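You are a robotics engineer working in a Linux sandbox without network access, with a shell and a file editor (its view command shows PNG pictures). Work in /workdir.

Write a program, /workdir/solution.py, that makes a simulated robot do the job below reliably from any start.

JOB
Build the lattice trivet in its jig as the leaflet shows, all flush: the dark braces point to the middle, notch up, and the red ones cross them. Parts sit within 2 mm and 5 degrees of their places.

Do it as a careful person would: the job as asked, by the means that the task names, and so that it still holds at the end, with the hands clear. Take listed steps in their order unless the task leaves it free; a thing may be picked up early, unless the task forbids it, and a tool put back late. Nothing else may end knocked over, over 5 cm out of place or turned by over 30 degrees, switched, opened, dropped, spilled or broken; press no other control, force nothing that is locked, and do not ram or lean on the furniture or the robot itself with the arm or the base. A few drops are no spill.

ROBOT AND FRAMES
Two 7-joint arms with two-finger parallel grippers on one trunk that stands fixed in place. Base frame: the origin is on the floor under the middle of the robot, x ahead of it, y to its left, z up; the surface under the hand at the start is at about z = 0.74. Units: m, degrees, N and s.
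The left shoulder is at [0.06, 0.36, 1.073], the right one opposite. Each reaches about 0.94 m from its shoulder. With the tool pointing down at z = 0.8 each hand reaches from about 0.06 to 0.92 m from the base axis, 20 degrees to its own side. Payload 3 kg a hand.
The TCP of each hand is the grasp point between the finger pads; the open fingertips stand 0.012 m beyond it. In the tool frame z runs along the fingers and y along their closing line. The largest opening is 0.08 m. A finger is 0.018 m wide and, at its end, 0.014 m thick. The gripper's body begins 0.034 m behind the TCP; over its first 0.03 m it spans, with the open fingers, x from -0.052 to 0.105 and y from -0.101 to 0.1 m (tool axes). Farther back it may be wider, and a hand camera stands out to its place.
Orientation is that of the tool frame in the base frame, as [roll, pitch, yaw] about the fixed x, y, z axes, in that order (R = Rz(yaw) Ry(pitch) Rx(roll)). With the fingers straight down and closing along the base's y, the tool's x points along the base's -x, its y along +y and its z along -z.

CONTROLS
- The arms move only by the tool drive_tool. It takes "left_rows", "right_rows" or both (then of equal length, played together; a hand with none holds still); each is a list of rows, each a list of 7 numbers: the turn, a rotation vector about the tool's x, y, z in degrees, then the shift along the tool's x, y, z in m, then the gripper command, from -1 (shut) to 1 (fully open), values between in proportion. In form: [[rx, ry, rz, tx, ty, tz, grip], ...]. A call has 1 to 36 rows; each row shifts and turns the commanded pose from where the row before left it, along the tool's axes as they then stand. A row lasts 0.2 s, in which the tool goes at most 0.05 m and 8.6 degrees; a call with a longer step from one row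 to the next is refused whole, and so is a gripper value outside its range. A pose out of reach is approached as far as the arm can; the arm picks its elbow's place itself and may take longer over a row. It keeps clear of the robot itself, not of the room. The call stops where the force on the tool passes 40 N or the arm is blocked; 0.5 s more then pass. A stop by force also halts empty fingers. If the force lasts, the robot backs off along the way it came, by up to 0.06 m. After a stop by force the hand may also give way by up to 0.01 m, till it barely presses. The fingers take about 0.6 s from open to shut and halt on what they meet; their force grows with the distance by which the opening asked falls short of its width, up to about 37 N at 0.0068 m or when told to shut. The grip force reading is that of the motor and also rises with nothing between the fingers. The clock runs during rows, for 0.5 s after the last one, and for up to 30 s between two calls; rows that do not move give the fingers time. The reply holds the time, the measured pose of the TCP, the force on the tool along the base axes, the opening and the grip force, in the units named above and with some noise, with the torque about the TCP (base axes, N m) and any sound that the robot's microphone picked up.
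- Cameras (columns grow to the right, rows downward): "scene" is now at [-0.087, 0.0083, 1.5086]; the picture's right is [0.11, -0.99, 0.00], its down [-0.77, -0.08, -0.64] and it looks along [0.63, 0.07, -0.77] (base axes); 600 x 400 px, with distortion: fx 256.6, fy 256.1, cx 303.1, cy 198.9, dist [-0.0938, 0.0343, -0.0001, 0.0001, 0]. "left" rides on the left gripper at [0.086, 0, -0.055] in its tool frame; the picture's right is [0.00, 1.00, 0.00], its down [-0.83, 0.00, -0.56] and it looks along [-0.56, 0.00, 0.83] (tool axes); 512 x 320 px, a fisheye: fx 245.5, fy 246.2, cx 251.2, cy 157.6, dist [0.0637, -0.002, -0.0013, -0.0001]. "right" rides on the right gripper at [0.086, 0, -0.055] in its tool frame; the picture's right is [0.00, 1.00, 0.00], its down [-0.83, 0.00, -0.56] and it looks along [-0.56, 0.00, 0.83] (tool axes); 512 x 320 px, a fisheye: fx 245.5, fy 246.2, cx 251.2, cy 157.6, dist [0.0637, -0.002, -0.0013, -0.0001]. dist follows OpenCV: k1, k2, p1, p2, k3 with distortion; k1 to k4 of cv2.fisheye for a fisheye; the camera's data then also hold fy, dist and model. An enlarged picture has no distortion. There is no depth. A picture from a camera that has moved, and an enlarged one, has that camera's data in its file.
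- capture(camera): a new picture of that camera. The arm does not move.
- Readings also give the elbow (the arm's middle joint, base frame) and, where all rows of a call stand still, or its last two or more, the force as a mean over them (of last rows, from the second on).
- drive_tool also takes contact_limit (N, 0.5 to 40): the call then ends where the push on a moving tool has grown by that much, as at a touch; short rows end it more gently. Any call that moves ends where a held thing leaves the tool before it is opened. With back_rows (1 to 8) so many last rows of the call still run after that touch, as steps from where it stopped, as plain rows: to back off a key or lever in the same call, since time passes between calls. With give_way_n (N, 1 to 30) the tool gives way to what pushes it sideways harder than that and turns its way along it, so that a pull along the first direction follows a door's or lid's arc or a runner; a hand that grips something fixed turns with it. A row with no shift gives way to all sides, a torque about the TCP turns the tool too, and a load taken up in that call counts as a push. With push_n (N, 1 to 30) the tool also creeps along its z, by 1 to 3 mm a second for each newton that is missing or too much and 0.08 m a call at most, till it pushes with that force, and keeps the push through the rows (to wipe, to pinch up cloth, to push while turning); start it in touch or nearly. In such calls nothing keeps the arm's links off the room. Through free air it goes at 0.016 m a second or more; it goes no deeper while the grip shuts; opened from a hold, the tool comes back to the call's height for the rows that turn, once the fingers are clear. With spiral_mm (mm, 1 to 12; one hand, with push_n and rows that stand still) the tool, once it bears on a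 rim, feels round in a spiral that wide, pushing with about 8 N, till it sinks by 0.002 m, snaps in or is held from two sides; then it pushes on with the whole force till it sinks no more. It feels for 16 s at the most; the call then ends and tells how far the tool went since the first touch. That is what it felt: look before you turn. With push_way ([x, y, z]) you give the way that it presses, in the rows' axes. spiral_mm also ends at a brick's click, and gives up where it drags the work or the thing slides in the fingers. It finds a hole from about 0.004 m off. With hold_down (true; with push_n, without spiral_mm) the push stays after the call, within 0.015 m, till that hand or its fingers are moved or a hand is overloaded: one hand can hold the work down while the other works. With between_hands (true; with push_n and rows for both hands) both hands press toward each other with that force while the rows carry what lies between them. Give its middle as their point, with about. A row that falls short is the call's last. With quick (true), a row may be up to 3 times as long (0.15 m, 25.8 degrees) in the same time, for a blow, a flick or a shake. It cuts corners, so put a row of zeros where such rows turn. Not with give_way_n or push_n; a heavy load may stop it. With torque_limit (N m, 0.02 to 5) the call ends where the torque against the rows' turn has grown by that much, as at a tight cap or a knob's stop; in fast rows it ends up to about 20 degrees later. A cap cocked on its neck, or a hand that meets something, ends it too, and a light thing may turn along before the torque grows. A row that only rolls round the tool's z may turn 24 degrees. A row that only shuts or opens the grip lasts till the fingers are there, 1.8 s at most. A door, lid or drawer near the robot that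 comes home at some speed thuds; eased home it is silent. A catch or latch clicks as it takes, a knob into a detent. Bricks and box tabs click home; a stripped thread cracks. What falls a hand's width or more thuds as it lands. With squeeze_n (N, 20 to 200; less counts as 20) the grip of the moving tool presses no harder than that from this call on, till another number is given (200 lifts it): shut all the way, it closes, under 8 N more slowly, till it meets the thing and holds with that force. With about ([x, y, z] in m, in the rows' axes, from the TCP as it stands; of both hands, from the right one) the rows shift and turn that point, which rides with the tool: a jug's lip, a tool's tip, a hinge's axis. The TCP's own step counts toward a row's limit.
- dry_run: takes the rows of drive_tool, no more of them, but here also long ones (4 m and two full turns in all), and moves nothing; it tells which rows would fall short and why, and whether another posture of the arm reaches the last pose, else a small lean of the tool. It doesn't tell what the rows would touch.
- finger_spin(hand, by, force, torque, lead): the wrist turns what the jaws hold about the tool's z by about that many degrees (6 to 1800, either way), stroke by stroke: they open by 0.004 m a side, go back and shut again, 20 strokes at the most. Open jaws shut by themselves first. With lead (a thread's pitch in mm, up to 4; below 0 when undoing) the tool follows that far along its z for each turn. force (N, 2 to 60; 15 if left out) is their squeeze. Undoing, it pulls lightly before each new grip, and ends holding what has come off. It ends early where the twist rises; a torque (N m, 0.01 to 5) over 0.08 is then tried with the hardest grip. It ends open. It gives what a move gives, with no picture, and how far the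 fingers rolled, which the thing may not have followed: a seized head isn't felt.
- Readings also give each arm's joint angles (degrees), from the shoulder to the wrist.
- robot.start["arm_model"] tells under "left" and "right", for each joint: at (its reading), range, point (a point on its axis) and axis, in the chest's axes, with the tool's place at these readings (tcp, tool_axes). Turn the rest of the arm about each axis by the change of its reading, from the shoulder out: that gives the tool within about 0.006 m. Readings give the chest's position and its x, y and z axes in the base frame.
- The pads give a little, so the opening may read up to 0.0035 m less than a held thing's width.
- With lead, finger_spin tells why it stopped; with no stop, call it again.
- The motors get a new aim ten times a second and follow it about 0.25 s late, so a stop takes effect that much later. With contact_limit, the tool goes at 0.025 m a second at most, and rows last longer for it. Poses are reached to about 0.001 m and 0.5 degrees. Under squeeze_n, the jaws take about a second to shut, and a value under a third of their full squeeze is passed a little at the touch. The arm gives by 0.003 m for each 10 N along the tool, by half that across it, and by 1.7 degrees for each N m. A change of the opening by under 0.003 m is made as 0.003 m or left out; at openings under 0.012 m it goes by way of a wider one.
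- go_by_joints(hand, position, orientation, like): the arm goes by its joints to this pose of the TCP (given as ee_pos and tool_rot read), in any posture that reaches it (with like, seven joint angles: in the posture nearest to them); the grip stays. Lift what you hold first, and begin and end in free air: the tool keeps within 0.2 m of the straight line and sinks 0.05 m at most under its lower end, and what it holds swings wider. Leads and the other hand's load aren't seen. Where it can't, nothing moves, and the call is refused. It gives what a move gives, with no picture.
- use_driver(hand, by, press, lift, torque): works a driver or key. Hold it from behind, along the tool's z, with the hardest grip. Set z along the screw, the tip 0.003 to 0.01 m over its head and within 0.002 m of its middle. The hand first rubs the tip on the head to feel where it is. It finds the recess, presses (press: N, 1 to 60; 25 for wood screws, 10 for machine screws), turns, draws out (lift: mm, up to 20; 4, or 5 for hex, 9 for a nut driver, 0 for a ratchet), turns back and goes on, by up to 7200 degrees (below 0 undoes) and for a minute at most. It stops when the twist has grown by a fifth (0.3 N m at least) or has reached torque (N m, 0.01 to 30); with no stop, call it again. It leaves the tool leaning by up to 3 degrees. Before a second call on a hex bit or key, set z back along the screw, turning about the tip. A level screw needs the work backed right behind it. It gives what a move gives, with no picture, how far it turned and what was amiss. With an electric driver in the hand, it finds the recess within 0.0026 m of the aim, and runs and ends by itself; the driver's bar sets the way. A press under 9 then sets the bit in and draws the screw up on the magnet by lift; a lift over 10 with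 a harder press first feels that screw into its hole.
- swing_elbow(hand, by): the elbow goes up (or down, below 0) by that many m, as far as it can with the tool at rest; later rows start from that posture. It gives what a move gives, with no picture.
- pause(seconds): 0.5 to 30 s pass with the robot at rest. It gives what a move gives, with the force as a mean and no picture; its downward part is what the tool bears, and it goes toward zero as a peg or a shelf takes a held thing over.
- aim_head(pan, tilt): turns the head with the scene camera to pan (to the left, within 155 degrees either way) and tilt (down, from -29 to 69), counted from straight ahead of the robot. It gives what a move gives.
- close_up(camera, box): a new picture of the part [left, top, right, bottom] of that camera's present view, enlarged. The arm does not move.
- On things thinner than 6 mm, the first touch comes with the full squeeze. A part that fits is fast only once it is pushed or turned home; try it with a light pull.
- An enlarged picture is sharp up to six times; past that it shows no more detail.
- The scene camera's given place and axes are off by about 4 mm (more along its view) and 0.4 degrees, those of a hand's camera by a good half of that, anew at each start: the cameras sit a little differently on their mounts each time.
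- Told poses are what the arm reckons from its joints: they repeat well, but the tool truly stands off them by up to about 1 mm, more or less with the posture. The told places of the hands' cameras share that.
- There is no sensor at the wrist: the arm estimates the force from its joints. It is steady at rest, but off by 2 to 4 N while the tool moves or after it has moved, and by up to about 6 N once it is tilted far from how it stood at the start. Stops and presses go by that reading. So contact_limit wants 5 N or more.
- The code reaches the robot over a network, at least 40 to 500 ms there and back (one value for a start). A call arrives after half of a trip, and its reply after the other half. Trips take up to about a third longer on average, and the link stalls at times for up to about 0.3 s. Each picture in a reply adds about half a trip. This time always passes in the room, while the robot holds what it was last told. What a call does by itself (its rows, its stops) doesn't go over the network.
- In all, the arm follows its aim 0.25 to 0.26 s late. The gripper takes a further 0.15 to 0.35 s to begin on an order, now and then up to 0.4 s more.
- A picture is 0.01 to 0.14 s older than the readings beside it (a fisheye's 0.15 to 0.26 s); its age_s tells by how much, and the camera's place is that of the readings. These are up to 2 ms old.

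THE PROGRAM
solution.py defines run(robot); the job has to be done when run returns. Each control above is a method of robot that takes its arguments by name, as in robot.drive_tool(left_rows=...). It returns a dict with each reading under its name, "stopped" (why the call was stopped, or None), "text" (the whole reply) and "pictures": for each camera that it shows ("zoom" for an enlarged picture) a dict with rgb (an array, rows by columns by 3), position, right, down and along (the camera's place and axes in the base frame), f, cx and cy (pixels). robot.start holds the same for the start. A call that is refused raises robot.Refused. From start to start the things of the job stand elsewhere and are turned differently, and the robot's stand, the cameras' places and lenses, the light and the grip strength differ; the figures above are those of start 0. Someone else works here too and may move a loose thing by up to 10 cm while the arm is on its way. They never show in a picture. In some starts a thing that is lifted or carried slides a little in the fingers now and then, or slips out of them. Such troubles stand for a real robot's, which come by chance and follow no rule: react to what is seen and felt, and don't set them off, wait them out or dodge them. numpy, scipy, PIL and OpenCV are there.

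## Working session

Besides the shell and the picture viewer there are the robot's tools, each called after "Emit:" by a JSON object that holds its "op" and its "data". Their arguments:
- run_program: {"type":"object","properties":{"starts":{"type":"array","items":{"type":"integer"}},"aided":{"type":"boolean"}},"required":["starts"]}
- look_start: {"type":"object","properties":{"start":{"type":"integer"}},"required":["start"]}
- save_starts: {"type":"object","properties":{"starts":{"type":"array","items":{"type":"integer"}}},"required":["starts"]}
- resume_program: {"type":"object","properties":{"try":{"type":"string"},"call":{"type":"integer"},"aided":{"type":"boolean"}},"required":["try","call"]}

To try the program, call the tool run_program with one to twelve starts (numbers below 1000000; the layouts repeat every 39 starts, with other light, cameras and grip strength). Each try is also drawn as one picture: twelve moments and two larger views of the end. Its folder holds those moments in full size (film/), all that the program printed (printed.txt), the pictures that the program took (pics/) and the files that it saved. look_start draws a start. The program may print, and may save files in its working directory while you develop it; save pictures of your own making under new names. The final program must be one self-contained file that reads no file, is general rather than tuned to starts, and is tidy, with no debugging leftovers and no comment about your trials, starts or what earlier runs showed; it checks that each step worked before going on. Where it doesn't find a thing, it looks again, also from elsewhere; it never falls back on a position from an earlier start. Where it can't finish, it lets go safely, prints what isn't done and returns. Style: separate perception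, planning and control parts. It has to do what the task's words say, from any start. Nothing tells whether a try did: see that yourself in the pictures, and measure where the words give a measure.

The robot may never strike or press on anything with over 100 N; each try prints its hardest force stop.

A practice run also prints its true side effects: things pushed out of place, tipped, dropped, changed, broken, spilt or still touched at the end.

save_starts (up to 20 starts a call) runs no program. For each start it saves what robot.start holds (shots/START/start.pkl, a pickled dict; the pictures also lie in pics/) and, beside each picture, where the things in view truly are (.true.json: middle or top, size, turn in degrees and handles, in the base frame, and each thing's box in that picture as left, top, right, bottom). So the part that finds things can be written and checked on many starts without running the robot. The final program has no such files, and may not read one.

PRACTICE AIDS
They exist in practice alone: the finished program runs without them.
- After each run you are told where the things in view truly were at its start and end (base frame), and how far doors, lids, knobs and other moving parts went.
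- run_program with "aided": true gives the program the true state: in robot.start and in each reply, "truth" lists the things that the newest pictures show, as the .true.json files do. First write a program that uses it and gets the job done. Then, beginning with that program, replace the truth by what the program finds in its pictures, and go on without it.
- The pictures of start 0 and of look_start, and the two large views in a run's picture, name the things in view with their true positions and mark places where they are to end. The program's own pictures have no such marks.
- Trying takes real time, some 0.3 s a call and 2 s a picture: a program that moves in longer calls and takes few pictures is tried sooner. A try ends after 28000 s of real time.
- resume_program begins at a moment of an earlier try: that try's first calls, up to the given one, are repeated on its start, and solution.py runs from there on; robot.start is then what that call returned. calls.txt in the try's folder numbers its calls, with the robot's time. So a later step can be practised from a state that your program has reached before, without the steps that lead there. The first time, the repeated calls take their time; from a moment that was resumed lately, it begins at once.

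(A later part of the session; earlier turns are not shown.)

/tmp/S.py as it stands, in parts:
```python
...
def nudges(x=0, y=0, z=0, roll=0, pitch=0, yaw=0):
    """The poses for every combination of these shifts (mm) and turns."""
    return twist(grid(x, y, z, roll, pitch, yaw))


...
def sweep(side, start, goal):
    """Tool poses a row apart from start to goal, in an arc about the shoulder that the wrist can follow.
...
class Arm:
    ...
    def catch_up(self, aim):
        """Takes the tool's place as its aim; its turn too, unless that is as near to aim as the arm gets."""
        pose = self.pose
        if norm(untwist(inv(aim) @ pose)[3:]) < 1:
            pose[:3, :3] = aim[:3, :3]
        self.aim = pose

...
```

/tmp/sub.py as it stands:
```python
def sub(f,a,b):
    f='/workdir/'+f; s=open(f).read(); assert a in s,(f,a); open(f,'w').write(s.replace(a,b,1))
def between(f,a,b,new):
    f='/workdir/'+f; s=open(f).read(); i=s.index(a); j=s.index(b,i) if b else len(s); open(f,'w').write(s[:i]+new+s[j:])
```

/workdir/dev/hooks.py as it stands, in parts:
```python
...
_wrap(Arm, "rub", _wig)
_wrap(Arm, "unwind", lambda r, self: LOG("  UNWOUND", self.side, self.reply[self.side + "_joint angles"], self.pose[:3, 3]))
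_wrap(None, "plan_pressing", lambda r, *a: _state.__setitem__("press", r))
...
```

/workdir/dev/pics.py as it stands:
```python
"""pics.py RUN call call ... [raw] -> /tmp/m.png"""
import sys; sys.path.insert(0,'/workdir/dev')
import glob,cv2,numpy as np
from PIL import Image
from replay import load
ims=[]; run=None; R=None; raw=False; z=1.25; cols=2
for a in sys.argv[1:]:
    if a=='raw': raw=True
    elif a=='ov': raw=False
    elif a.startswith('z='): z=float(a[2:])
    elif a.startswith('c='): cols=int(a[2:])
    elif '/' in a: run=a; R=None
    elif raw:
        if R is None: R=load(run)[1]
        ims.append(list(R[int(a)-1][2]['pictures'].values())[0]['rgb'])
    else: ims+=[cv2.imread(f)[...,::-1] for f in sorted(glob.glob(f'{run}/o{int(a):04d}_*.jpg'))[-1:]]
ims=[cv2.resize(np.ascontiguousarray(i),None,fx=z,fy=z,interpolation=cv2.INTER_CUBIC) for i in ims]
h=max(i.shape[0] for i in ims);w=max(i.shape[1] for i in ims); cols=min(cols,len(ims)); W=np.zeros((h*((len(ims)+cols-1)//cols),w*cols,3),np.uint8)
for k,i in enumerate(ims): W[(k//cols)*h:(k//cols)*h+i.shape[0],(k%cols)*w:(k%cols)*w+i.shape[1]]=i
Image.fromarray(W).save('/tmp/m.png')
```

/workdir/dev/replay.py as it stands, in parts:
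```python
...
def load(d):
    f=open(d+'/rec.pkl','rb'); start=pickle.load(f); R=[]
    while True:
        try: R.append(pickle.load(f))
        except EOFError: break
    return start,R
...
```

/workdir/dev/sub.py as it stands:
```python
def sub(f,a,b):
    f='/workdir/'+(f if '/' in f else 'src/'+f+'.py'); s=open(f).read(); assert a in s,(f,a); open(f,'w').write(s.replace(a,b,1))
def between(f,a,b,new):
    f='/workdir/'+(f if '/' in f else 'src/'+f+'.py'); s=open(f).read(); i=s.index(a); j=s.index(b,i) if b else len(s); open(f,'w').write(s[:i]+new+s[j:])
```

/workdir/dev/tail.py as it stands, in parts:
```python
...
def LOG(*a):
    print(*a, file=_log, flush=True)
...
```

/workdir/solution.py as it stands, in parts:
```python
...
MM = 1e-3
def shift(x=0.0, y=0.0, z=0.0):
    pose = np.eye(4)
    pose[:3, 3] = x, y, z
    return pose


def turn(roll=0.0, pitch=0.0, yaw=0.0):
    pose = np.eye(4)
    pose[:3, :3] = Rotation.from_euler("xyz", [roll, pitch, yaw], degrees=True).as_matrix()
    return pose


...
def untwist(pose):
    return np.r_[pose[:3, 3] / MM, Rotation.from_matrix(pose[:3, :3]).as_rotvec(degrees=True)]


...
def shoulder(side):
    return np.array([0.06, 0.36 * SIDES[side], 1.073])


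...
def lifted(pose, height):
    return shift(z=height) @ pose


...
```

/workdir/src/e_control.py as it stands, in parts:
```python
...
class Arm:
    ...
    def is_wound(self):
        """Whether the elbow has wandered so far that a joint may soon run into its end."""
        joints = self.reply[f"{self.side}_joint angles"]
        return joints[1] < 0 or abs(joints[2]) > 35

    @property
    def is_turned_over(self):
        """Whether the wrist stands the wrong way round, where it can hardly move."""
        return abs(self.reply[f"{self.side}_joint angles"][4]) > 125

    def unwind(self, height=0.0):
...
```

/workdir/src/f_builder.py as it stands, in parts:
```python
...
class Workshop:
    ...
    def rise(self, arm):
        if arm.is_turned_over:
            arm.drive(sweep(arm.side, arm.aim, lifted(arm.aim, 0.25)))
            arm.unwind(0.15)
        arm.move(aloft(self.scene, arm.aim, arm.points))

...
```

```bash
cd /workdir && cat dev/replay.py | head -30; cat > /tmp/j.py <<'E'
import sys; sys.path.insert(0,'/workdir/dev')
from replay import load
import numpy as np
d,a,b=sys.argv[1],int(sys.argv[2]),int(sys.argv[3])
s,R=load('/workdir/runs/'+d)
for i,(n,k,r) in enumerate(R,1):
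    if (a<=i<=b) or (a<0 and i>len(R)+a):
        side='left' if 'left_rows' in k or k.get('hand')=='left' else 'right' if 'right_rows' in k or k.get('hand')=='right' else None
        if side and r.get(side+'_ee_pos'): print(i,n[:5],side[0],len(k.get(side+'_rows',[])),[round(x*1000) for x in r[side+'_ee_pos']],[round(x) for x in r[side+'_tool_rot']],[round(x) for x in r[side+'_joint angles']],round(r[side+'_grip_width']*1e3),r['stopped'] or '', r['text'].split('\n')[0][:int(sys.argv[4])] if len(sys.argv)>4 else '')
E
python3 /tmp/j.py 024_start91 -22 0; echo; python3 /tmp/j.py 024_start86 -16 0
```

```text
"""usage: replay.py RUN_DIR [extra hook files]  -> /tmp/rp/dev.txt"""
import sys,os,pickle,glob,subprocess,shutil
def load(d):
    f=open(d+'/rec.pkl','rb'); start=pickle.load(f); R=[]
    while True:
        try: R.append(pickle.load(f))
        except EOFError: break
    return start,R
class Fake:
    class Refused(Exception): pass
    def __init__(s,d): s.start,s.R=load(d); s.i=0
    def __getattr__(s,name):
        def call(**kw):
            if s.i>=len(s.R): raise SystemExit('end of record')
            n,k,r=s.R[s.i]
            if n!=name: raise SystemExit(f'diverged at {s.i+1}: {n} vs {name}')
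            s.i+=1; return r
        return call
if __name__=='__main__':
    d=os.path.abspath(sys.argv[1])
    src=''.join(open(f).read() for f in sorted(glob.glob('/workdir/src/[a-y]_*.py')))
    src+=open('/workdir/dev/tail.py').read().replace('exec(HOOKS)',open('/workdir/dev/hooks.py').read()+''.join(open(f).read() for f in sys.argv[2:]))
    W=os.environ.get('RP','/tmp/rp'); shutil.rmtree(W,ignore_errors=True); os.makedirs(W); os.chdir(W); open('sol.py','w').write(src)
    g={'__name__':'sol'}; exec(compile(src,W+'/sol.py','exec'),g); g['run'](Fake(d))
282 drive r 3 [549, -187, 777] [180, 20, 30] [-23, 45, 45, 114, -40, 60, -163] 33  
283 drive r 7 [549, -187, 758] [180, 20, 30] [-22, 48, 43, 113, -42, 59, -162] 33  
284 drive r 1 [549, -187, 758] [180, 20, 30] [-22, 48, 43, 113, -42, 59, -162] 16  
285 drive r 3 [549, -187, 809] [180, 20, 30] [-25, 42, 47, 115, -38, 62, -164] 16  
286 drive r 17 [608, -9, 890] [-133, 14, 14] [-31, 63, 64, 103, -8, 48, -164] 16  
288 drive r 2 [608, -9, 890] [-133, 14, 14] [-31, 63, 64, 103, -8, 48, -164] 16  
289 drive l 34 [437, 76, 960] [-133, 14, -166] [-5, -11, 43, 151, 114, 26, -57] 22  
290 drive l 1 [439, 76, 956] [-133, 14, -166] [-6, -9, 43, 151, 115, 26, -59] 22  
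291 drive l 4 [466, 25, 907] [-132, 14, -166] [-4, 12, 43, 137, 131, 16, -83] 22  
292 drive l 3 [465, 26, 906] [-133, 14, -166] [-3, 12, 43, 137, 131, 16, -83] 22  
293 drive l 9 [475, 10, 890] [-133, 14, -166] [1, 18, 40, 132, 135, 14, -90] 22  
294 drive r 1 [608, -9, 890] [-133, 14, 14] [-31, 64, 65, 103, -8, 48, -164] 16  
295 drive l 1 [475, 10, 889] [-133, 14, -166] [1, 18, 40, 132, 135, 14, -90] 7  
296 drive r 1 [608, -9, 890] [-133, 14, 14] [-31, 64, 65, 103, -8, 48, -164] 31  
297 drive r 5 [642, -76, 956] [-133, 14, 14] [-39, 60, 69, 99, -6, 60, -166] 31  
298 drive r 2 [642, -75, 956] [-133, 14, 14] [-38, 60, 69, 98, -6, 60, -166] 31  
299 drive r 36 [579, -663, 939] [163, 0, -155] [-52, 27, 22, 101, -1, 68, -56] 31  
300 drive r 25 [349, -859, 931] [-180, 0, 120] [-58, 15, -2, 120, 0, 45, 0] 31  
301 drive l 9 [473, 11, 1140] [-133, 14, -166] [-9, -25, 45, 139, 77, 34, -10] 7  
302 go_by l 0 [349, 861, 1080] [-180, 0, -120] [-58, 5, -2, 111, 0, 64, 0] 7  

689 drive l 34 [440, 72, 962] [-133, 14, -166] [11, -8, 27, 150, 113, 23, -58] 31  
690 drive l 1 [450, 75, 955] [-133, 14, -166] [10, -6, 26, 149, 113, 23, -60] 31  
691 drive l 4 [475, 24, 906] [-133, 14, -166] [13, 11, 27, 136, 126, 18, -76] 31  
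692 drive l 3 [475, 24, 906] [-133, 14, -165] [13, 11, 27, 136, 129, 18, -78] 31  
693 drive l 9 [483, 7, 890] [-133, 14, -165] [15, 16, 25, 132, 132, 17, -83] 31  
694 drive r 1 [537, -10, 890] [-133, 14, 15] [-43, 73, 74, 117, -29, 44, -150] 6  
695 drive l 1 [484, 7, 890] [-133, 14, -165] [15, 16, 25, 132, 132, 17, -83] 16  
696 drive r 1 [537, -10, 890] [-133, 14, 15] [-43, 73, 74, 117, -29, 44, -150] 21  
697 drive r 5 [572, -77, 956] [-133, 14, 15] [-51, 70, 81, 114, -25, 56, -152] 21  
698 drive r 2 [572, -76, 955] [-133, 14, 15] [-51, 70, 81, 114, -25, 56, -152] 21  
699 drive r 36 [570, -643, 939] [163, 0, -154] [-69, 29, 42, 106, -10, 67, -49] 21  
700 drive r 25 [353, -863, 931] [180, 0, 120] [-78, 17, 18, 120, -7, 45, 5] 21  
701 drive r 1 [350, -860, 929] [180, 0, 120] [-78, 16, 18, 121, -7, 44, 5] 21  
702 drive l 9 [486, 10, 1140] [-133, 14, -165] [7, -18, 32, 138, 71, 27, -8] 16  
703 go_by l 0 [349, 861, 1080] [-180, 0, -120] [-50, 5, -10, 111, 1, 64, -1] 16  
```

```bash
cd /workdir && python3 /tmp/j.py 024_start94 728 760 150; grep -n "D4\|dark brace 4" runs/024_start94/dev.txt | head -5 | cut -c1-300
```

```text
729 drive r 7 [563, 47, 772] [-180, 0, -45] [21, 45, 19, 103, -22, 36, -82] 6 stopped in row 7 (right hand): the force on the tool changed by as much as was asked; the commanded pose now lies on the row's line, as far along as the tool got clock: 1627.9
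730 drive r 1 [563, 47, 772] [-180, 0, -45] [21, 45, 19, 103, -22, 36, -82] 12  clock: 1629.6
731 drive r 2 [562, 47, 801] [-180, 0, -45] [20, 41, 21, 104, -21, 38, -83] 12  clock: 1630.6
732 drive r 2 [563, 47, 803] [-180, 0, -45] [19, 41, 21, 104, -21, 39, -83] 0  clock: 1632.1
733 drive r 11 [564, 48, 781] [-180, 0, -45] [20, 44, 20, 103, -22, 37, -82] 0 stopped in row 11 (right hand): the force on the tool changed by as much as was asked; the commanded pose now lies on the row's line, as far along as the tool got clock: 1635.1
734 drive r 2 [563, 46, 801] [-180, 0, -45] [20, 41, 21, 104, -22, 38, -83] 0  clock: 1636.1
735 drive r 22 [805, -281, 810] [-180, -36, -10] [27, 73, -46, 54, -130, -33, -3] 23  clock: 1645.9
737 drive r 2 [804, -280, 790] [-180, -36, -10] [27, 74, -46, 53, -129, -32, -3] 23  clock: 1647.2
738 drive r 3 [805, -280, 780] [-180, -36, -10] [27, 76, -46, 52, -129, -32, -3] 23  clock: 1648.4
739 drive r 7 [805, -281, 760] [-180, -36, -9] [26, 79, -46, 50, -128, -31, -2] 23  clock: 1650.4
740 drive r 1 [805, -281, 760] [-180, -36, -10] [26, 79, -46, 50, -128, -31, -2] 6  clock: 1651.8
741 drive r 9 [803, -281, 854] [-180, -36, -9] [21, 64, -26, 52, -164, -33, 14] 6  clock: 1653.4
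742 drive r 36 [791, -365, 862] [-166, -30, -35] [10, 59, -18, 58, -164, -33, 25] 6  clock: 1656.3
743 drive r 17 [796, -364, 867] [-164, -30, -39] [11, 59, -20, 57, -163, -33, 28] 6  clock: 1657.1
744 drive r 36 [790, -384, 873] [-161, -28, -45] [9, 57, -20, 60, -160, -33, 29] 6  clock: 1658.8
745 drive r 11 [791, -384, 876] [-160, -28, -46] [9, 57, -20, 60, -160, -32, 30] 6  clock: 1659.6
746 drive r 36 [788, -393, 880] [-159, -26, -49] [8, 56, -20, 61, -159, -33, 31] 6  clock: 1661.0
747 drive r 10 [789, -392, 884] [-158, -26, -50] [9, 56, -21, 61, -158, -33, 32] 6  clock: 1661.8
748 drive r 36 [787, -401, 888] [-157, -25, -53] [6, 55, -16, 61, -165, -33, 37] 6  clock: 1663.2
749 drive r 9 [789, -399, 892] [-156, -25, -55] [6, 55, -17, 60, -164, -33, 39] 6  clock: 1664.1
750 drive r 9 [789, -399, 895] [-156, -25, -55] [6, 55, -17, 60, -164, -33, 39] 6  clock: 1664.9
751 drive r 36 [782, -422, 893] [-154, -22, -61] [4, 53, -17, 63, -161, -32, 40] 6  clock: 1667.0
752 drive r 9 [784, -422, 895] [-154, -21, -62] [4, 54, -17, 62, -161, -33, 41] 6  clock: 1667.8
753 drive r 36 [780, -430, 899] [-153, -20, -64] [3, 52, -17, 63, -160, -33, 41] 6  clock: 1669.2
754 drive r 7 [781, -429, 902] [-152, -20, -65] [3, 52, -17, 64, -159, -33, 42] 6  clock: 1670.1
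755 drive r 36 [772, -452, 907] [-151, -17, -70] [0, 51, -14, 65, -163, -33, 48] 6  clock: 1671.8
756 drive r 6 [775, -451, 912] [-150, -16, -72] [0, 50, -14, 65, -162, -33, 50] 6  clock: 1672.7
757 drive r 36 [764, -474, 917] [-149, -13, -78] [-3, 48, -14, 68, -159, -33, 50] 6  clock: 1674.6
758 drive r 5 [773, -474, 929] [-147, -11, -83] [-3, 49, -13, 65, -163, -33, 59] 6  clock: 1676.0
759 drive r 9 [772, -474, 939] [-146, -11, -83] [-3, 47, -13, 66, -162, -33, 59] 6  clock: 1677.0
760 drive r 36 [752, -514, 931] [-147, -5, -92] [-10, 46, -9, 69, -163, -33, 65] 6  clock: 1679.0
996:PLAN dark brace 4 rF 3.76 d0[840,-287]-9 pick [180, -36, -9] put [ 638.63 -318.11] [180, -36, -60] 23
```

```bash
cd /workdir && grep -n -i "go_by\|refus" runs/024_start94/calls.txt | head -8 | cut -c1-420; python3 - <<'E'
import sys; sys.path.insert(0,'/workdir/dev')
from replay import load
s,R=load('/workdir/runs/024_start94')
import numpy as np
m=s['arm_model']['right']
for k,v in m.items(): print(k, v if k!='joints' else '')
for j in m.get('joints',[]): print(j)
print(R[734][2]['text'][:600])
print(R[740][2]['text'][:900])
E
sed -n '/^def sweep/,/^def route/p' src_021/d_planning.py
```

```text
2:2 3.9 s go_by_joints
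4:4 7.7 s go_by_joints
452:452 1011.2 s go_by_joints
603:603 1405.4 s go_by_joints
at [17.37, -7.6, 5.23, 142.0, 0.97, 45.58, 21.86]
range [[-164.0, 164.0], [-99.0, 99.0], [-164.0, 164.0], [6.0, 174.0], [-164.0, 164.0], [-33.0, 179.0], [-209.0, 119.0]]
point [[0.06, -0.36, 0.0], [0.06, -0.36, 0.0], [0.0201, -0.3725, 0.3132], [0.0956, -0.341, 0.3241], [0.4031, -0.216, 0.1142], [0.4031, -0.216, 0.1142], [0.4848, -0.1832, 0.0072]]
axis [[0.0, 0.0, 1.0], [-0.2986, 0.9544, 0.0], [-0.1262, -0.0395, 0.9912], [-0.3835, 0.9234, -0.012], [0.6627, 0.2661, -0.7], [-0.3726, 0.928, 0.0001], [-0.0001, 0.0001, -1.0]]
slides [False, False, False, False, False, False, False]
tcp [0.4848, -0.1832, -0.0928]
tool_axes [[-1.0, -0.0002, 0.0001], [-0.0002, 1.0, 0.0001], [-0.0001, 0.0001, -1.0]]
clock: 1645.9
left_ee_pos: [0.3492, 0.8596, 0.9299]
left_tool_rot: [-179.6, 0.0, -120.2]
left_wrist_force: [-0.9, -0.1, -1.0]
left_wrist_torque: [-0.11, -0.08, -0.2]
left_grip_width: 0.0
left_gripper_force: 28.8
left_joint angles: [-49.9, 15.6, -10.3, 120.6, 4.5, 44.1, -3.3]
left_elbow: [0.1539, 0.494, 1.356]
right_ee_pos: [0.8051, -0.2812, 0.8096]
right_tool_rot: [-179.6, -36.1, -9.5]
right_wrist_force: [-2.6, -1.1, 0.0]
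right_wrist_torque: [-0.07, -0.14, 0.09]
right_grip_width: 0.023
right_gripper_force: 0.0
right_joint angles: [27.4, 72.6, -46.2, 53.6, -130.2, -33.2, -3.2]
right_elbow: [0.3
clock: 1653.4
left_ee_pos: [0.3489, 0.8598, 0.9299]
left_tool_rot: [-179.6, 0.0, -120.2]
left_wrist_force: [-0.4, 0.1, -1.4]
left_wrist_torque: [-0.11, 0.0, -0.13]
left_grip_width: 0.0
left_gripper_force: 29.3
left_joint angles: [-49.9, 15.6, -10.4, 120.6, 4.5, 44.1, -3.4]
left_elbow: [0.1541, 0.4938, 1.3551]
right_ee_pos: [0.8031, -0.2811, 0.8541]
right_tool_rot: [-179.7, -36.1, -9.4]
right_wrist_force: [-0.2, 0.0, 0.2]
right_wrist_torque: [-0.13, -0.01, -0.03]
right_grip_width: 0.0063
right_gripper_force: 38.2
right_joint angles: [20.8, 64.4, -26.0, 51.5, -163.6, -33.1, 14.3]
right_elbow: [0.3691, -0.2811, 1.1419]
right hand out of reach, approached as far as the arm can: row 4 (row 4: joint 5, 6 at its end (1 is at the shoulder); short by 0.009 m and 0.0 degrees)
right joints allow a turn about the tool's z of: [110.0, -220.0]
chest position: [0.0, 0.0001, 1.073]
chest axes: [[1.0, 0.
def sweep(side, start, goal):
    """Tool poses a row apart from start to goal, in an arc about the shoulder that the wrist can follow."""
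    ends, centre = [], shift(*shoulder(side))
    for pose in (start, goal):
        x, y, z = pose[:3, 3] - shoulder(side)
        bearing = np.degrees(np.arctan2(y, x))
        roll, pitch, yaw = Rotation.from_matrix(pose[:3, :3]).as_euler("xyz", degrees=True)
        expected = bearing + 180 + SIDES[side] * wrist_state(side, pose)[1]
        ends.append(np.r_[np.hypot(x, y), z, bearing, roll % 360, pitch, yaw + 360 * round((expected - yaw) / 360)])
    change = ends[1] - ends[0]
    length = norm([*change[:2], np.radians(change[2]) * max(ends[0][0], ends[1][0])])
    count = int(1.6 * max(length / 0.048, np.abs(change[3:]).sum() / 8.4)) + 1
    shares = (1 - np.cos(np.linspace(0, np.pi, count + 1)[1:])) / 2
    return np.array([centre @ turn(yaw=bearing) @ shift(radius, 0, z) @ turn(roll, pitch, yaw - bearing)
                     for radius, z, bearing, roll, pitch, yaw in ends[0] + shares[:, None] * change])


def route(scene, side, start, goal, points, without=None):
```

```bash
cd /workdir && cat > dev/wrist.py <<'E'
import sys,glob,re; sys.path.insert(0,'/workdir/dev')
from replay import load
for d in sorted(sum([glob.glob('/workdir/runs/'+a+'*') for a in sys.argv[1:]],[])):
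    try: s,R=load(d)
    except FileNotFoundError: continue
    out=[]; last=-9
    for i,(n,k,r) in enumerate(R,1):
        for side in ('left','right'):
            j=r.get(side+'_joint angles')
            if j and side+'_rows' in k and j[5]<8:
                if i-last>12: out.append(f"#{i}{side[0]} {[round(x) for x in j]} {[round(x*100) for x in r[side+'_ee_pos']]}{[round(x) for x in r[side+'_tool_rot']]}".replace(', ',','))
                last=i
    if out: print(d[14:],' | '.join(out[:4]))
E
python3 dev/wrist.py 01 02; ls runs | cut -c1-3 | uniq -c | tr '\n' ' '; df -h /workdir | tail -1
```

```text
012_start18 #39r [24,21,-4,152,14,7,-84] [45,-25,76][-180,0,-90]
014_start18 #43r [24,21,-5,152,13,8,-83] [45,-25,76][180,0,-90]
015_start18 #38r [23,21,-4,152,10,7,-81] [45,-25,76][-180,0,-90]
016_start18 #43r [24,21,-5,152,14,7,-84] [45,-25,76][-180,0,-90] | #67r [25,21,-6,152,16,8,-87] [45,-25,76][-180,0,-89]
017_start18 #38r [22,21,-3,152,11,7,-82] [45,-25,76][180,0,-90]
017_start3 #38r [3,20,-7,154,22,6,-85] [45,-42,76][-180,0,-120]
018_start0 #364l [-6,21,-4,152,9,8,-36] [46,45,76][180,0,163]
018_start1 #309r [41,38,-43,140,-32,-32,-133] [61,-32,82][180,-36,0]
018_start3 #39r [3,20,-7,154,21,7,-85] [45,-42,76][-180,0,-120] | #414r [20,30,9,131,4,5,-22] [56,-8,80][180,15,-135]
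018_start6 #38r [18,21,-6,151,15,8,-80] [46,-30,76][-180,0,-102]
019_start1 #431r [52,34,-36,132,18,5,36] [62,-26,81][180,22,150] | #506r [-6,27,1,137,-19,-4,14] [61,-37,81][180,20,-180] | #531l [44,25,3,133,58,4,-72] [47,0,81][180,20,120]
020_start10 #471r [11,32,18,128,-28,4,7] [56,-3,82][180,20,-135]
020_start11 #393r [34,36,5,117,-7,7,0] [56,7,82][-180,21,-135]
020_start12 #43r [-27,16,29,157,-14,6,-56] [45,-30,79][-180,7,-109]
020_start13 #406r [-34,58,77,144,39,-33,-21] [48,-1,89][133,13,166]
020_start16 #341r [-11,29,20,134,19,-1,-44] [62,-28,81][180,22,-150] | #386r [-4,27,15,134,30,1,-52] [62,-28,81][-180,20,-150] | #410l [6,22,32,144,38,7,-92] [44,6,81][180,20,90]
020_start18 #530l [-33,57,76,144,36,-33,-18] [48,1,89][-133,14,-166]
020_start19 #449r [-32,53,74,146,30,-31,-10] [48,-1,89][133,14,166] | #528r [-23,36,53,148,-14,-28,37] [48,-1,89][133,14,166] | #573r [11,34,27,130,12,8,-70] [49,0,78][-180,20,-90]
021_start0 #434l [-16,21,2,152,-4,7,-28] [46,45,76][-180,0,162]
021_start2 #564l [-10,20,6,155,-24,6,-134] [44,35,76][-180,0,27]
021_start3 #43r [-27,21,11,153,-32,8,-46] [45,-42,76][-180,0,-119]
021_start52 #44r [13,21,17,154,-47,8,14] [34,-12,76][180,0,-119]
021_start54 #459r [-3,41,5,109,13,6,1] [75,-34,81][169,22,164]
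022_start39 #544l [-18,24,47,150,19,4,-83] [44,11,81][180,20,90] | #722l [-7,21,-3,151,11,8,-39] [46,45,76][-180,0,162]
022_start41 #321l [64,28,-51,150,-57,-19,76] [49,21,81][-180,22,177] | #383l [10,21,10,153,2,-17,16] [50,19,81][-169,21,-179]
022_start45 #482l [-7,25,18,144,3,-6,-25] [56,24,81][180,20,150] | #563r [-27,42,62,148,4,-28,19] [48,-1,89][133,14,166] | #616r [-21,62,22,82,-77,-2,-134] [84,-30,81][-180,-44,15]
022_start47 #40r [-1,7,36,168,-16,1,-19] [32,-13,81][-180,7,-111]
022_start48 #829r [-1,28,27,144,-37,-33,66] [48,-1,89][133,14,166]
022_start49 #463r [-28,44,65,149,11,-30,11] [48,-1,89][133,14,166] | #657r [-18,31,22,134,-14,-2,-17] [63,-28,81][180,22,-150]
022_start50 #583r [-21,31,35,139,-41,3,-12] [53,-14,81][-180,20,-119]
022_start51 #281r [6,31,-1,135,-1,5,5] [58,-32,76][180,9,-180] | #346r [19,30,-10,129,-31,3,47] [63,-23,81][-180,20,175]
022_start53 #882l [4,20,25,140,37,8,17] [53,12,84][-160,-1,-153]
022_start55 #263l [-10,28,41,148,-15,1,-50] [42,5,80][180,20,90] | #685r [19,28,-9,135,-1,-4,12] [62,-27,81][180,22,-180] | #712r [2,49,0,93,-66,7,-105] [80,-28,81][-180,-36,-9] | #772r [32,28,-6,129,-37,8,18] [56,-8,81][-167,13,-132]
022_start57 #526r [23,30,22,134,43,6,-91] [45,1,78][-180,20,-91] | #815r [11,32,29,135,15,4,-70] [46,1,78][-180,20,-90]
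023_start40 #428l [-5,38,31,133,8,7,-80] [52,9,76][180,20,89] | #735r [-10,30,40,148,-24,-31,52] [47,-1,89][134,14,166]
023_start41 #149r [-32,54,74,147,31,-33,-11] [47,-1,89][133,14,166]
023_start42 #366r [-5,23,40,147,30,6,-89] [44,-8,81][-180,20,-90] | #400r [-9,23,42,148,22,6,-82] [44,-8,81][180,20,-90] | #722l [1,0,12,145,-77,7,-93] [54,19,95][180,-34,0] | #822r [-6,29,35,148,-29,-33,58] [47,-1,89][133,14,165]
023_start44 #317l [18,34,-5,121,-25,6,39] [67,20,81][180,20,-179] | #342r [24,23,21,141,41,-3,-59] [45,-3,81][-180,20,-120] | #687l [7,43,27,118,-56,8,19] [52,-4,78][180,20,120] | #756l [-30,45,67,147,14,-28,8] [48,1,89][-133,14,-166]
023_start46 #540r [26,23,20,141,40,-3,-58] [45,-3,81][180,20,-120]
023_start78 #551l [-11,21,-1,152,2,7,-32] [46,45,76][180,0,162] | #720l [-37,28,27,141,-46,-2,1] [57,35,81][180,20,150]
023_start79 #414l [6,20,27,157,-2,-13,-28] [41,9,81][180,20,119]
023_start80 #504l [-20,28,44,146,-4,6,-66] [46,11,80][-180,20,91]
023_start81 #43r [-27,21,11,152,-31,8,-46] [45,-42,76][-180,0,-120] | #308l [13,18,24,164,-3,-19,-22] [35,9,80][-180,20,120] | #411r [22,23,29,142,42,3,-84] [39,2,81][180,20,-90] | #446r [12,24,35,145,20,1,-66] [39,2,81][-180,20,-90]
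023_start82 #572r [21,36,9,119,4,7,-21] [61,-3,81][180,20,-135] | #765r [10,35,28,130,11,7,-69] [49,1,78][-180,20,-90]
023_start83 #448r [-30,46,67,149,15,-31,7] [47,-1,89][133,14,166]
024_start84 #556l [-20,24,51,157,8,-2,-70] [39,9,81][-180,20,90]
024_start85 #780l [24,33,16,125,-1,4,-24] [52,-4,81][-180,20,120]
024_start86 #41r [-3,7,39,168,-7,1,-27] [32,-13,81][180,7,-111] | #416l [-37,5,28,145,18,6,-152] [59,46,94][158,-14,58] | #448r [10,29,30,140,37,3,-91] [45,-4,78][-180,20,-90]
024_start88 #350r [-5,24,38,146,20,2,-73] [45,-7,81][-180,20,-97] | #753r [-19,31,22,134,-18,-2,-14] [62,-28,81][180,22,-150]
024_start90 #536l [5,23,28,145,22,-4,-49] [48,9,81][-180,20,123] | #572l [5,24,17,147,-50,-8,11] [44,9,81][-180,20,120]
024_start92 #679l [36,23,-10,144,10,-17,-66] [57,15,85][151,11,94]
024_start93 #448l [15,18,-2,149,-18,8,-2] [49,25,80][175,4,148]
024_start94 #582l [48,40,3,114,-20,6,20] [45,-17,79][180,20,130] | #705r [-13,29,21,135,13,-3,-39] [62,-28,81][-180,22,-150] | #735r [27,73,-46,54,-130,-33,-3] [81,-28,81][-180,-36,-10]
024_start95 #498l [79,33,-47,142,-20,-10,-27] [52,8,83][150,0,90] | #523l [64,28,-39,134,-68,-3,11] [52,8,83][152,0,90] | #600r [-3,34,39,137,-26,6,-36] [44,1,81][180,20,-90]
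      1 001       1 003       1 004       1 005      12 006       1 007       1 008       3 009       1 010       1 011       1 012       1 013       1 014       1 015       1 016       2 017       8 018       2 019      12 020      12 021      12 022      12 023      12 024 /dev/vda        252G   18G   64G  22% /
```

```bash
cd /workdir && cp solution.py /tmp/sol_keep.py && python3 - <<'E'
import glob
src=''.join(open(f).read() for f in sorted(glob.glob('/workdir/src/[a-e]_*.py')))
src+='''
def run(robot):
    side="right"
    def pose(r): return shift(*r[side+"_ee_pos"])@turn(*r[side+"_tool_rot"])
    def show(t,r): print(t,[round(x*1e3) for x in r[side+"_ee_pos"]],[round(x) for x in r[side+"_tool_rot"]],[round(x) for x in r[side+"_joint angles"]],r["stopped"])
    r=robot.pause(seconds=0.5); show("start",r)
    def gbj(goal,like):
        try:
            r=robot.go_by_joints(hand=side,position=goal[:3,3].tolist(),orientation=Rotation.from_matrix(goal[:3,:3]).as_euler("xyz",degrees=True).tolist(),like=like); show("gbj",r); return r
        except robot.Refused as e: print("REF",str(e)[:250])
    def drive(r,poses):
        chain=[pose(r),*poses]; steps=[untwist(inv(a)@b) for a,b in zip(chain,chain[1:])]
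        r=robot.drive_tool(right_rows=[[*s[3:].tolist(),*(s[:3]*MM).tolist(),-1] for s in steps]); show("drive",r); return r
    rest=shift(0.35,-0.86,0.93)@turn(180,0,120); like=[-60,15,0,120,0,45,0]
    c=shift(*shoulder(side)); p=pose(r); b=np.degrees(np.arctan2(*(p[:3,3]-shoulder(side))[1::-1]))
    r=drive(r,[c@turn(yaw=b)@turn(pitch=-a)@turn(yaw=-b)@inv(c)@p for a in np.linspace(0,22,12)[1:]])
    if gbj(lifted(rest,.15),like): return
    p=pose(r)
    r=drive(r,[c@turn(yaw=a)@inv(c)@p for a in np.linspace(0,-60-b,30)[1:]])
    if gbj(lifted(rest,.15),like): return
    if gbj(pose(r),like): return
'''
open('/workdir/solution.py','w').write(src)
E
```

```text
(no output)
```

Emit:
{"op": "resume_program", "data": {"try": "024_start94", "call": 740}}

```text
start 94: the program ran to its end; ended at 1657 s after 3 calls; force stops 0; side effects: none; picture: runs/025_start94/film.png
truly, at the start (base frame, m): 
truly, at the end (base frame, m): lattice bar middle [0.656, -0.015, 0.76], turned -90.0 degrees; lattice bar middle [0.628, 0.078, 0.769], turned 0.0 degrees; dark brace middle [0.687, 0.046, 0.769], turned -137.0 degrees; red brace middle [0.593, 0.371, 0.748], turned -23.0 degrees; lattice bar middle [0.594, -0.015, 0.76], turned 90.0 degrees; lattice bar middle [0.625, 0.015, 0.761], turned 0.0 degrees; dark brace middle [0.7, -0.322, 0.748], turned -120.0 degrees; red brace middle [0.513, 0.325, 0.748], turned -4.0 degrees; lattice bar middle [0.718, -0.015, 0.76], turned 90.0 degrees; lattice bar middle [0.625, -0.108, 0.761], turned 0.0 degrees; dark brace middle [0.565, 0.046, 0.769], turned -45.0 degrees; red brace middle [0.783, 0.318, 0.748], turned -30.0 degrees; lattice bar middle [0.532, -0.015, 0.76], turned 90.0 degrees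; lattice bar middle [0.625, -0.046, 0.76], turned 0.0 degrees; dark brace middle [0.841, -0.287, 0.748], turned -10.0 degrees; red brace middle [0.691, 0.333, 0.748], turned -3.0 degrees
start [805, -281, 772] [-180, -36, -9] [25, 76, -41, 49, -137, -30, 2] None
drive [864, -276, 1074] [-170, -57, -17] [29, 56, -52, 49, -134, -31, 1] None
gbj [350, -860, 1080] [180, 0, 120] [-54, 5, -6, 111, 1, 64, -1] None
```

```bash
cd /workdir && python3 - <<'E'
exec(open('/workdir/dev/sub.py').read())
sub('d_planning','''def route(scene''','''def heave(side, start):
    """Tool poses that raise the arm about its shoulder to just over level, which asks nothing of the wrist."""
    x, y, z = start[:3, 3] - shoulder(side)
    hinge = shift(*shoulder(side)) @ turn(yaw=np.degrees(np.arctan2(y, x)))
    return hinge @ nudges(pitch=np.linspace(0, np.degrees(np.arctan2(z, np.hypot(x, y))) - 8, 20)) @ inv(hinge) @ start


def route(scene''')
sub('e_control','''        return joints[1] < 0 or abs(joints[2]) > 35
''','''        return joints[1] < 0 or abs(joints[2]) > 35 or self.is_turned_over
''')
sub('e_control','''        return abs(self.reply[f"{self.side}_joint angles"][4]) > 125
''','''        joints = self.reply[f"{self.side}_joint angles"]
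        return abs(joints[4]) > 90 and joints[5] < 0
''')
sub('f_builder','''            arm.drive(sweep(arm.side, arm.aim, lifted(arm.aim, 0.25)))
''','''            arm.drive(sweep(arm.side, arm.aim, lifted(arm.aim, 0.04)))
            arm.catch_up(arm.aim)
            arm.drive(heave(arm.side, arm.aim))
''')
sub('dev/hooks.py','lambda r, self: LOG("  UNWOUND", self.side,','lambda r, self, *a: LOG("  UNWOUND", a, self.side,')
E
grep -n "" runs/024_start95/dev.txt | sed -n '/forced over/,$p' | grep -v "UNWOUND" | head -40 | cut -c1-260
```

```text
280:NOTE forced over bar [531.86  84.89 800.42]
281:      #217 t=460.7 r n=1 [532.1  23.4 812.7] [-179.6, 0.8, -89.6] F [1.0, -1.2, 0.7] w 0.0202 
282:      #218 t=461.9 r n=1 [532.1  23.5 812.7] [-179.6, 0.8, -89.6] F [1.0, -1.0, 0.8] w 0.0 
283:SETBACK a bar is not in the right hand
284:      #219 t=463.0 r n=2 [532.1  23.5 812.7] [-179.6, 0.8, -89.6] F [1.1, -1.2, 0.8] w 0.0 
285:      #220 t=471.0 r n=36 [ 353.9 -862.   922. ] [179.5, -0.3, 120.4] F [0.9, 0.2, 1.8] w 0.0 
286:      #221 t=471.9 r n=1 [ 354.1 -861.9  921.9] [179.5, -0.3, 120.4] F [0.9, 0.1, 1.6] w 0.0 
287:      #222 t=472.7 r n=1 [ 349.4 -860.1  929.8] [179.5, -0.3, 120.5] F [1.6, -0.2, 0.5] w 0.0 
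288:      #223 aim_head 
289:      #224 capture 
290:      #225 close_up 
291:      #226 close_up 
292:      #227 close_up 
293:      #228 close_up 
294:      #229 close_up 
295:      #230 close_up 
296:SURVEY head leaflet [169.24 -21.49  -0.56] jig 0.96 missing [0, 0, 0] r180[820,342]5 r180[566,423]4 r180[462,434]4 r180[820,419]-20 b180[582,349]2 b180[611,386]4 b180[655,295]-5 b180[654,252]4 b270![535,85,764][15,0,-90] d0[743,-151]-83 d0[699,-107]-81 d0[
297:  TRUTH b270![535,85,764][15,0,-90] 0.9 err [0, 1, 0] yaw -0 tilt 69/75
298:      #231 t=495.2 l n=32 [551.5  58.8 948.1] [-180.0, -33.8, -120.1] F [-1.6, -0.1, -1.9] w 0.0798 
299:      #232 close_up 
300:SURVEY head leaflet [169.24 -21.49  -0.56] jig 0.95 missing [0, 0, 0] b270![535,85,763][29,0,-90] d0[699,-107]-80
301:  TRUTH b270![535,85,763][29,0,-90] 0.8 err [0, 0, 0] yaw -0 tilt 69/61
302:NOTE check proud [] gone []                                          [0.94 0.94 0.94]
303:PLAN lower bar 4 rD 0.6 b270![535,85,763][29,0,-90] step [-26.    14.97   0.  ] [-151, 0, -90]
304:      #233 t=526.5 l n=2 [551.6  58.8 948. ] [-180.0, -33.8, -120.1] F [-1.6, -0.2, -2.0] w 0.0798 
305:      #234 t=533.6 l n=32 [351.  860.8 931.4] [-179.9, 0.0, -120.1] F [0.8, -2.8, -1.3] w 0.0798 
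306:      #235 t=541.7 r n=36 [540.9  65.  836.5] [-151.6, 1.8, -93.0] F [-0.3, -0.8, 0.9] w 0.0 
307:      #236 t=543.4 r n=5 [523.1  86.9 833.9] [-150.4, 0.1, -89.7] F [0.6, -2.3, 2.0] w 0.0 
308:      #237 t=544.2 r n=1 [527.3  84.9 827.2] [-150.4, 0.1, -89.8] F [0.1, -2.9, 2.4] w 0.0 
309:      #238 t=545.5 r n=3 [527.3  85.8 789.7] [-150.5, 0.1, -89.8] F [-1.1, -1.5, 2.2] w 0.0 
310:      #239 t=547.5 r n=6 [526.6  85.8 777.2] [-150.5, 0.1, -89.8] F [-1.1, 1.0, 3.2] w 0.0 stopped in row 6 (right hand): the force on the tool changed by as much as was asked; the 
311:      #240 t=550.1 r n=10 [501.  100.6 768. ] [-150.5, 0.1, -89.8] F [0.8, -1.6, 1.4] w 0.0 
312:  WIGGLED
313:      #241 t=551.4 r n=3 [500.7 100.2 808.5] [-150.5, 0.1, -89.8] F [-0.3, -1.1, 1.6] w 0.0 
314:      #242 t=555.0 r n=14 [508.4 139.5 947.2] [-179.8, -33.4, -89.6] F [3.1, 0.6, 1.2] w 0.0801 
315:      #243 close_up 
316:SURVEY head leaflet [169.24 -21.49  -0.56] jig 0.96 missing [0, 0, 0] d0[699,-107]-80 b270![536,85,763][27,0,-90]
317:  TRUTH b270![536,85,763][27,0,-90] 0.92 err [0, 0, -1] yaw 0 tilt 60/63
318:      #244 t=567.7 r n=2 [508.5 139.5 947.1] [-179.7, -33.4, -89.6] F [3.2, 0.3, 1.3] w 0.0801 
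319:      #245 t=575.6 r n=36 [ 414.7 -827.4  922.5] [-179.0, 1.5, 129.8] F [1.6, 0.1, 0.2] w 0.0801 
```

```bash
cd /workdir && grep -e "^PLAN" -e SETBACK -e "TRUTH b" runs/024_start95/dev.txt | sed -n '/rD/,$p' | grep -v TRUTH | cut -c1-150 | head -30; python3 dev/pics.py raw 024_start95 232 243 >/dev/null
```

```text
PLAN lower bar 4 rD 0.6 b270![535,85,763][29,0,-90] step [-26.    14.97   0.  ] [-151, 0, -90]
PLAN lower bar 4 rD 0.6 b270![536,85,763][27,0,-90] step [-30.     0.05   0.  ] [-153, 0, -90]
PLAN lower bar 4 rD 0.6 b270![535,85,763][28,0,-90] step [-25.97  15.02   0.  ] [-155, -14, -63]
PLAN lower bar 4 rD 0.6 b270![535,85,763][29,0,-90] step [-30.    -0.05   0.  ] [-155, -14, -63]
PLAN lower bar 4 rD 0.6 b270![535,85,763][29,0,-90] step [-26.    14.96   0.  ] [-164, -25, -33]
PLAN lower bar 4 rD 0.6 b270![535,85,763][30,0,-90] step [-25.99  14.98   0.  ] [-164, -26, -34]
PLAN lower bar 4 lF 8.46 b270![535,85,763][25,0,-90] pick [-163, 4, -41] put [440.32 130.2 ] [180, 22, 90] 50
PLAN lower bar 4 rD 0.6 b270![536,85,764][30,0,-90] step [-25.99  14.99   0.  ] [179, -30, 0]
PLAN lower bar 4 rD 0.6 b270![535,85,763][30,0,-90] step [-26.    14.96   0.  ] [-180, -30, 0]
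PLAN lower bar 4 rD 0.6 b270![535,85,763][28,0,-90] step [-30.    -0.03   0.  ] [165, -24, 33]
PLAN lower bar 4 rD 0.62 b270![535,85,763][34,1,-90] step [-30.    -0.05   0.  ] [-146, 1, -90]
PLAN lower bar 4 rD 0.6 b270![535,85,764][32,0,-90] step [-30.    -0.02   0.  ] [162, -28, 34]
PLAN lower bar 4 rD 0.63 b270![535,85,763][31,0,-90] step [-26.    14.97   0.  ] [152, -15, 64]
PLAN lower bar 4 rD 0.65 b270![535,85,763][31,0,-90] step [-25.99  14.98   0.  ] [153, -15, 64]
PLAN lower bar 4 lD 0.6 b270![535,84,763][30,0,-90] step [-26.01  14.95   0.  ] [150, 0, 90]
PLAN lower bar 4 lD 0.6 b270![535,85,763][28,0,-90] step [-30.    -0.03   0.  ] [152, 0, 90]
PLAN lower bar 4 lF 8.12 b270![535,85,763][24,0,-90] pick [-163, 4, -41] put [440.32 130.2 ] [180, 22, 90] 50
SETBACK the left fingers did not close on a bar
PLAN lower bar 4 lF 0.23 b270![552,85,764][0,0,-84] pick [-180, 0, 96] put [438.88  80.19] [180, 0, 90] 33
PLAN lower bar 4 rH 1.85 b270[438,80]-90 pick [180, 20, -90] put [540.   0.] [-133, 14, 14] 33Traceback (most recent call last):
  File "/workdir/dev/pics.py", line 14, in <module>
    if R is None: R=load(run)[1]
                    ~~~~^^^^^
  File "/workdir/dev/replay.py", line 4, in load
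    f=open(d+'/rec.pkl','rb'); start=pickle.load(f); R=[]
           ~^~~~~~~~~~~
TypeError: unsupported operand type(s) for +: 'NoneType' and 'str'
```

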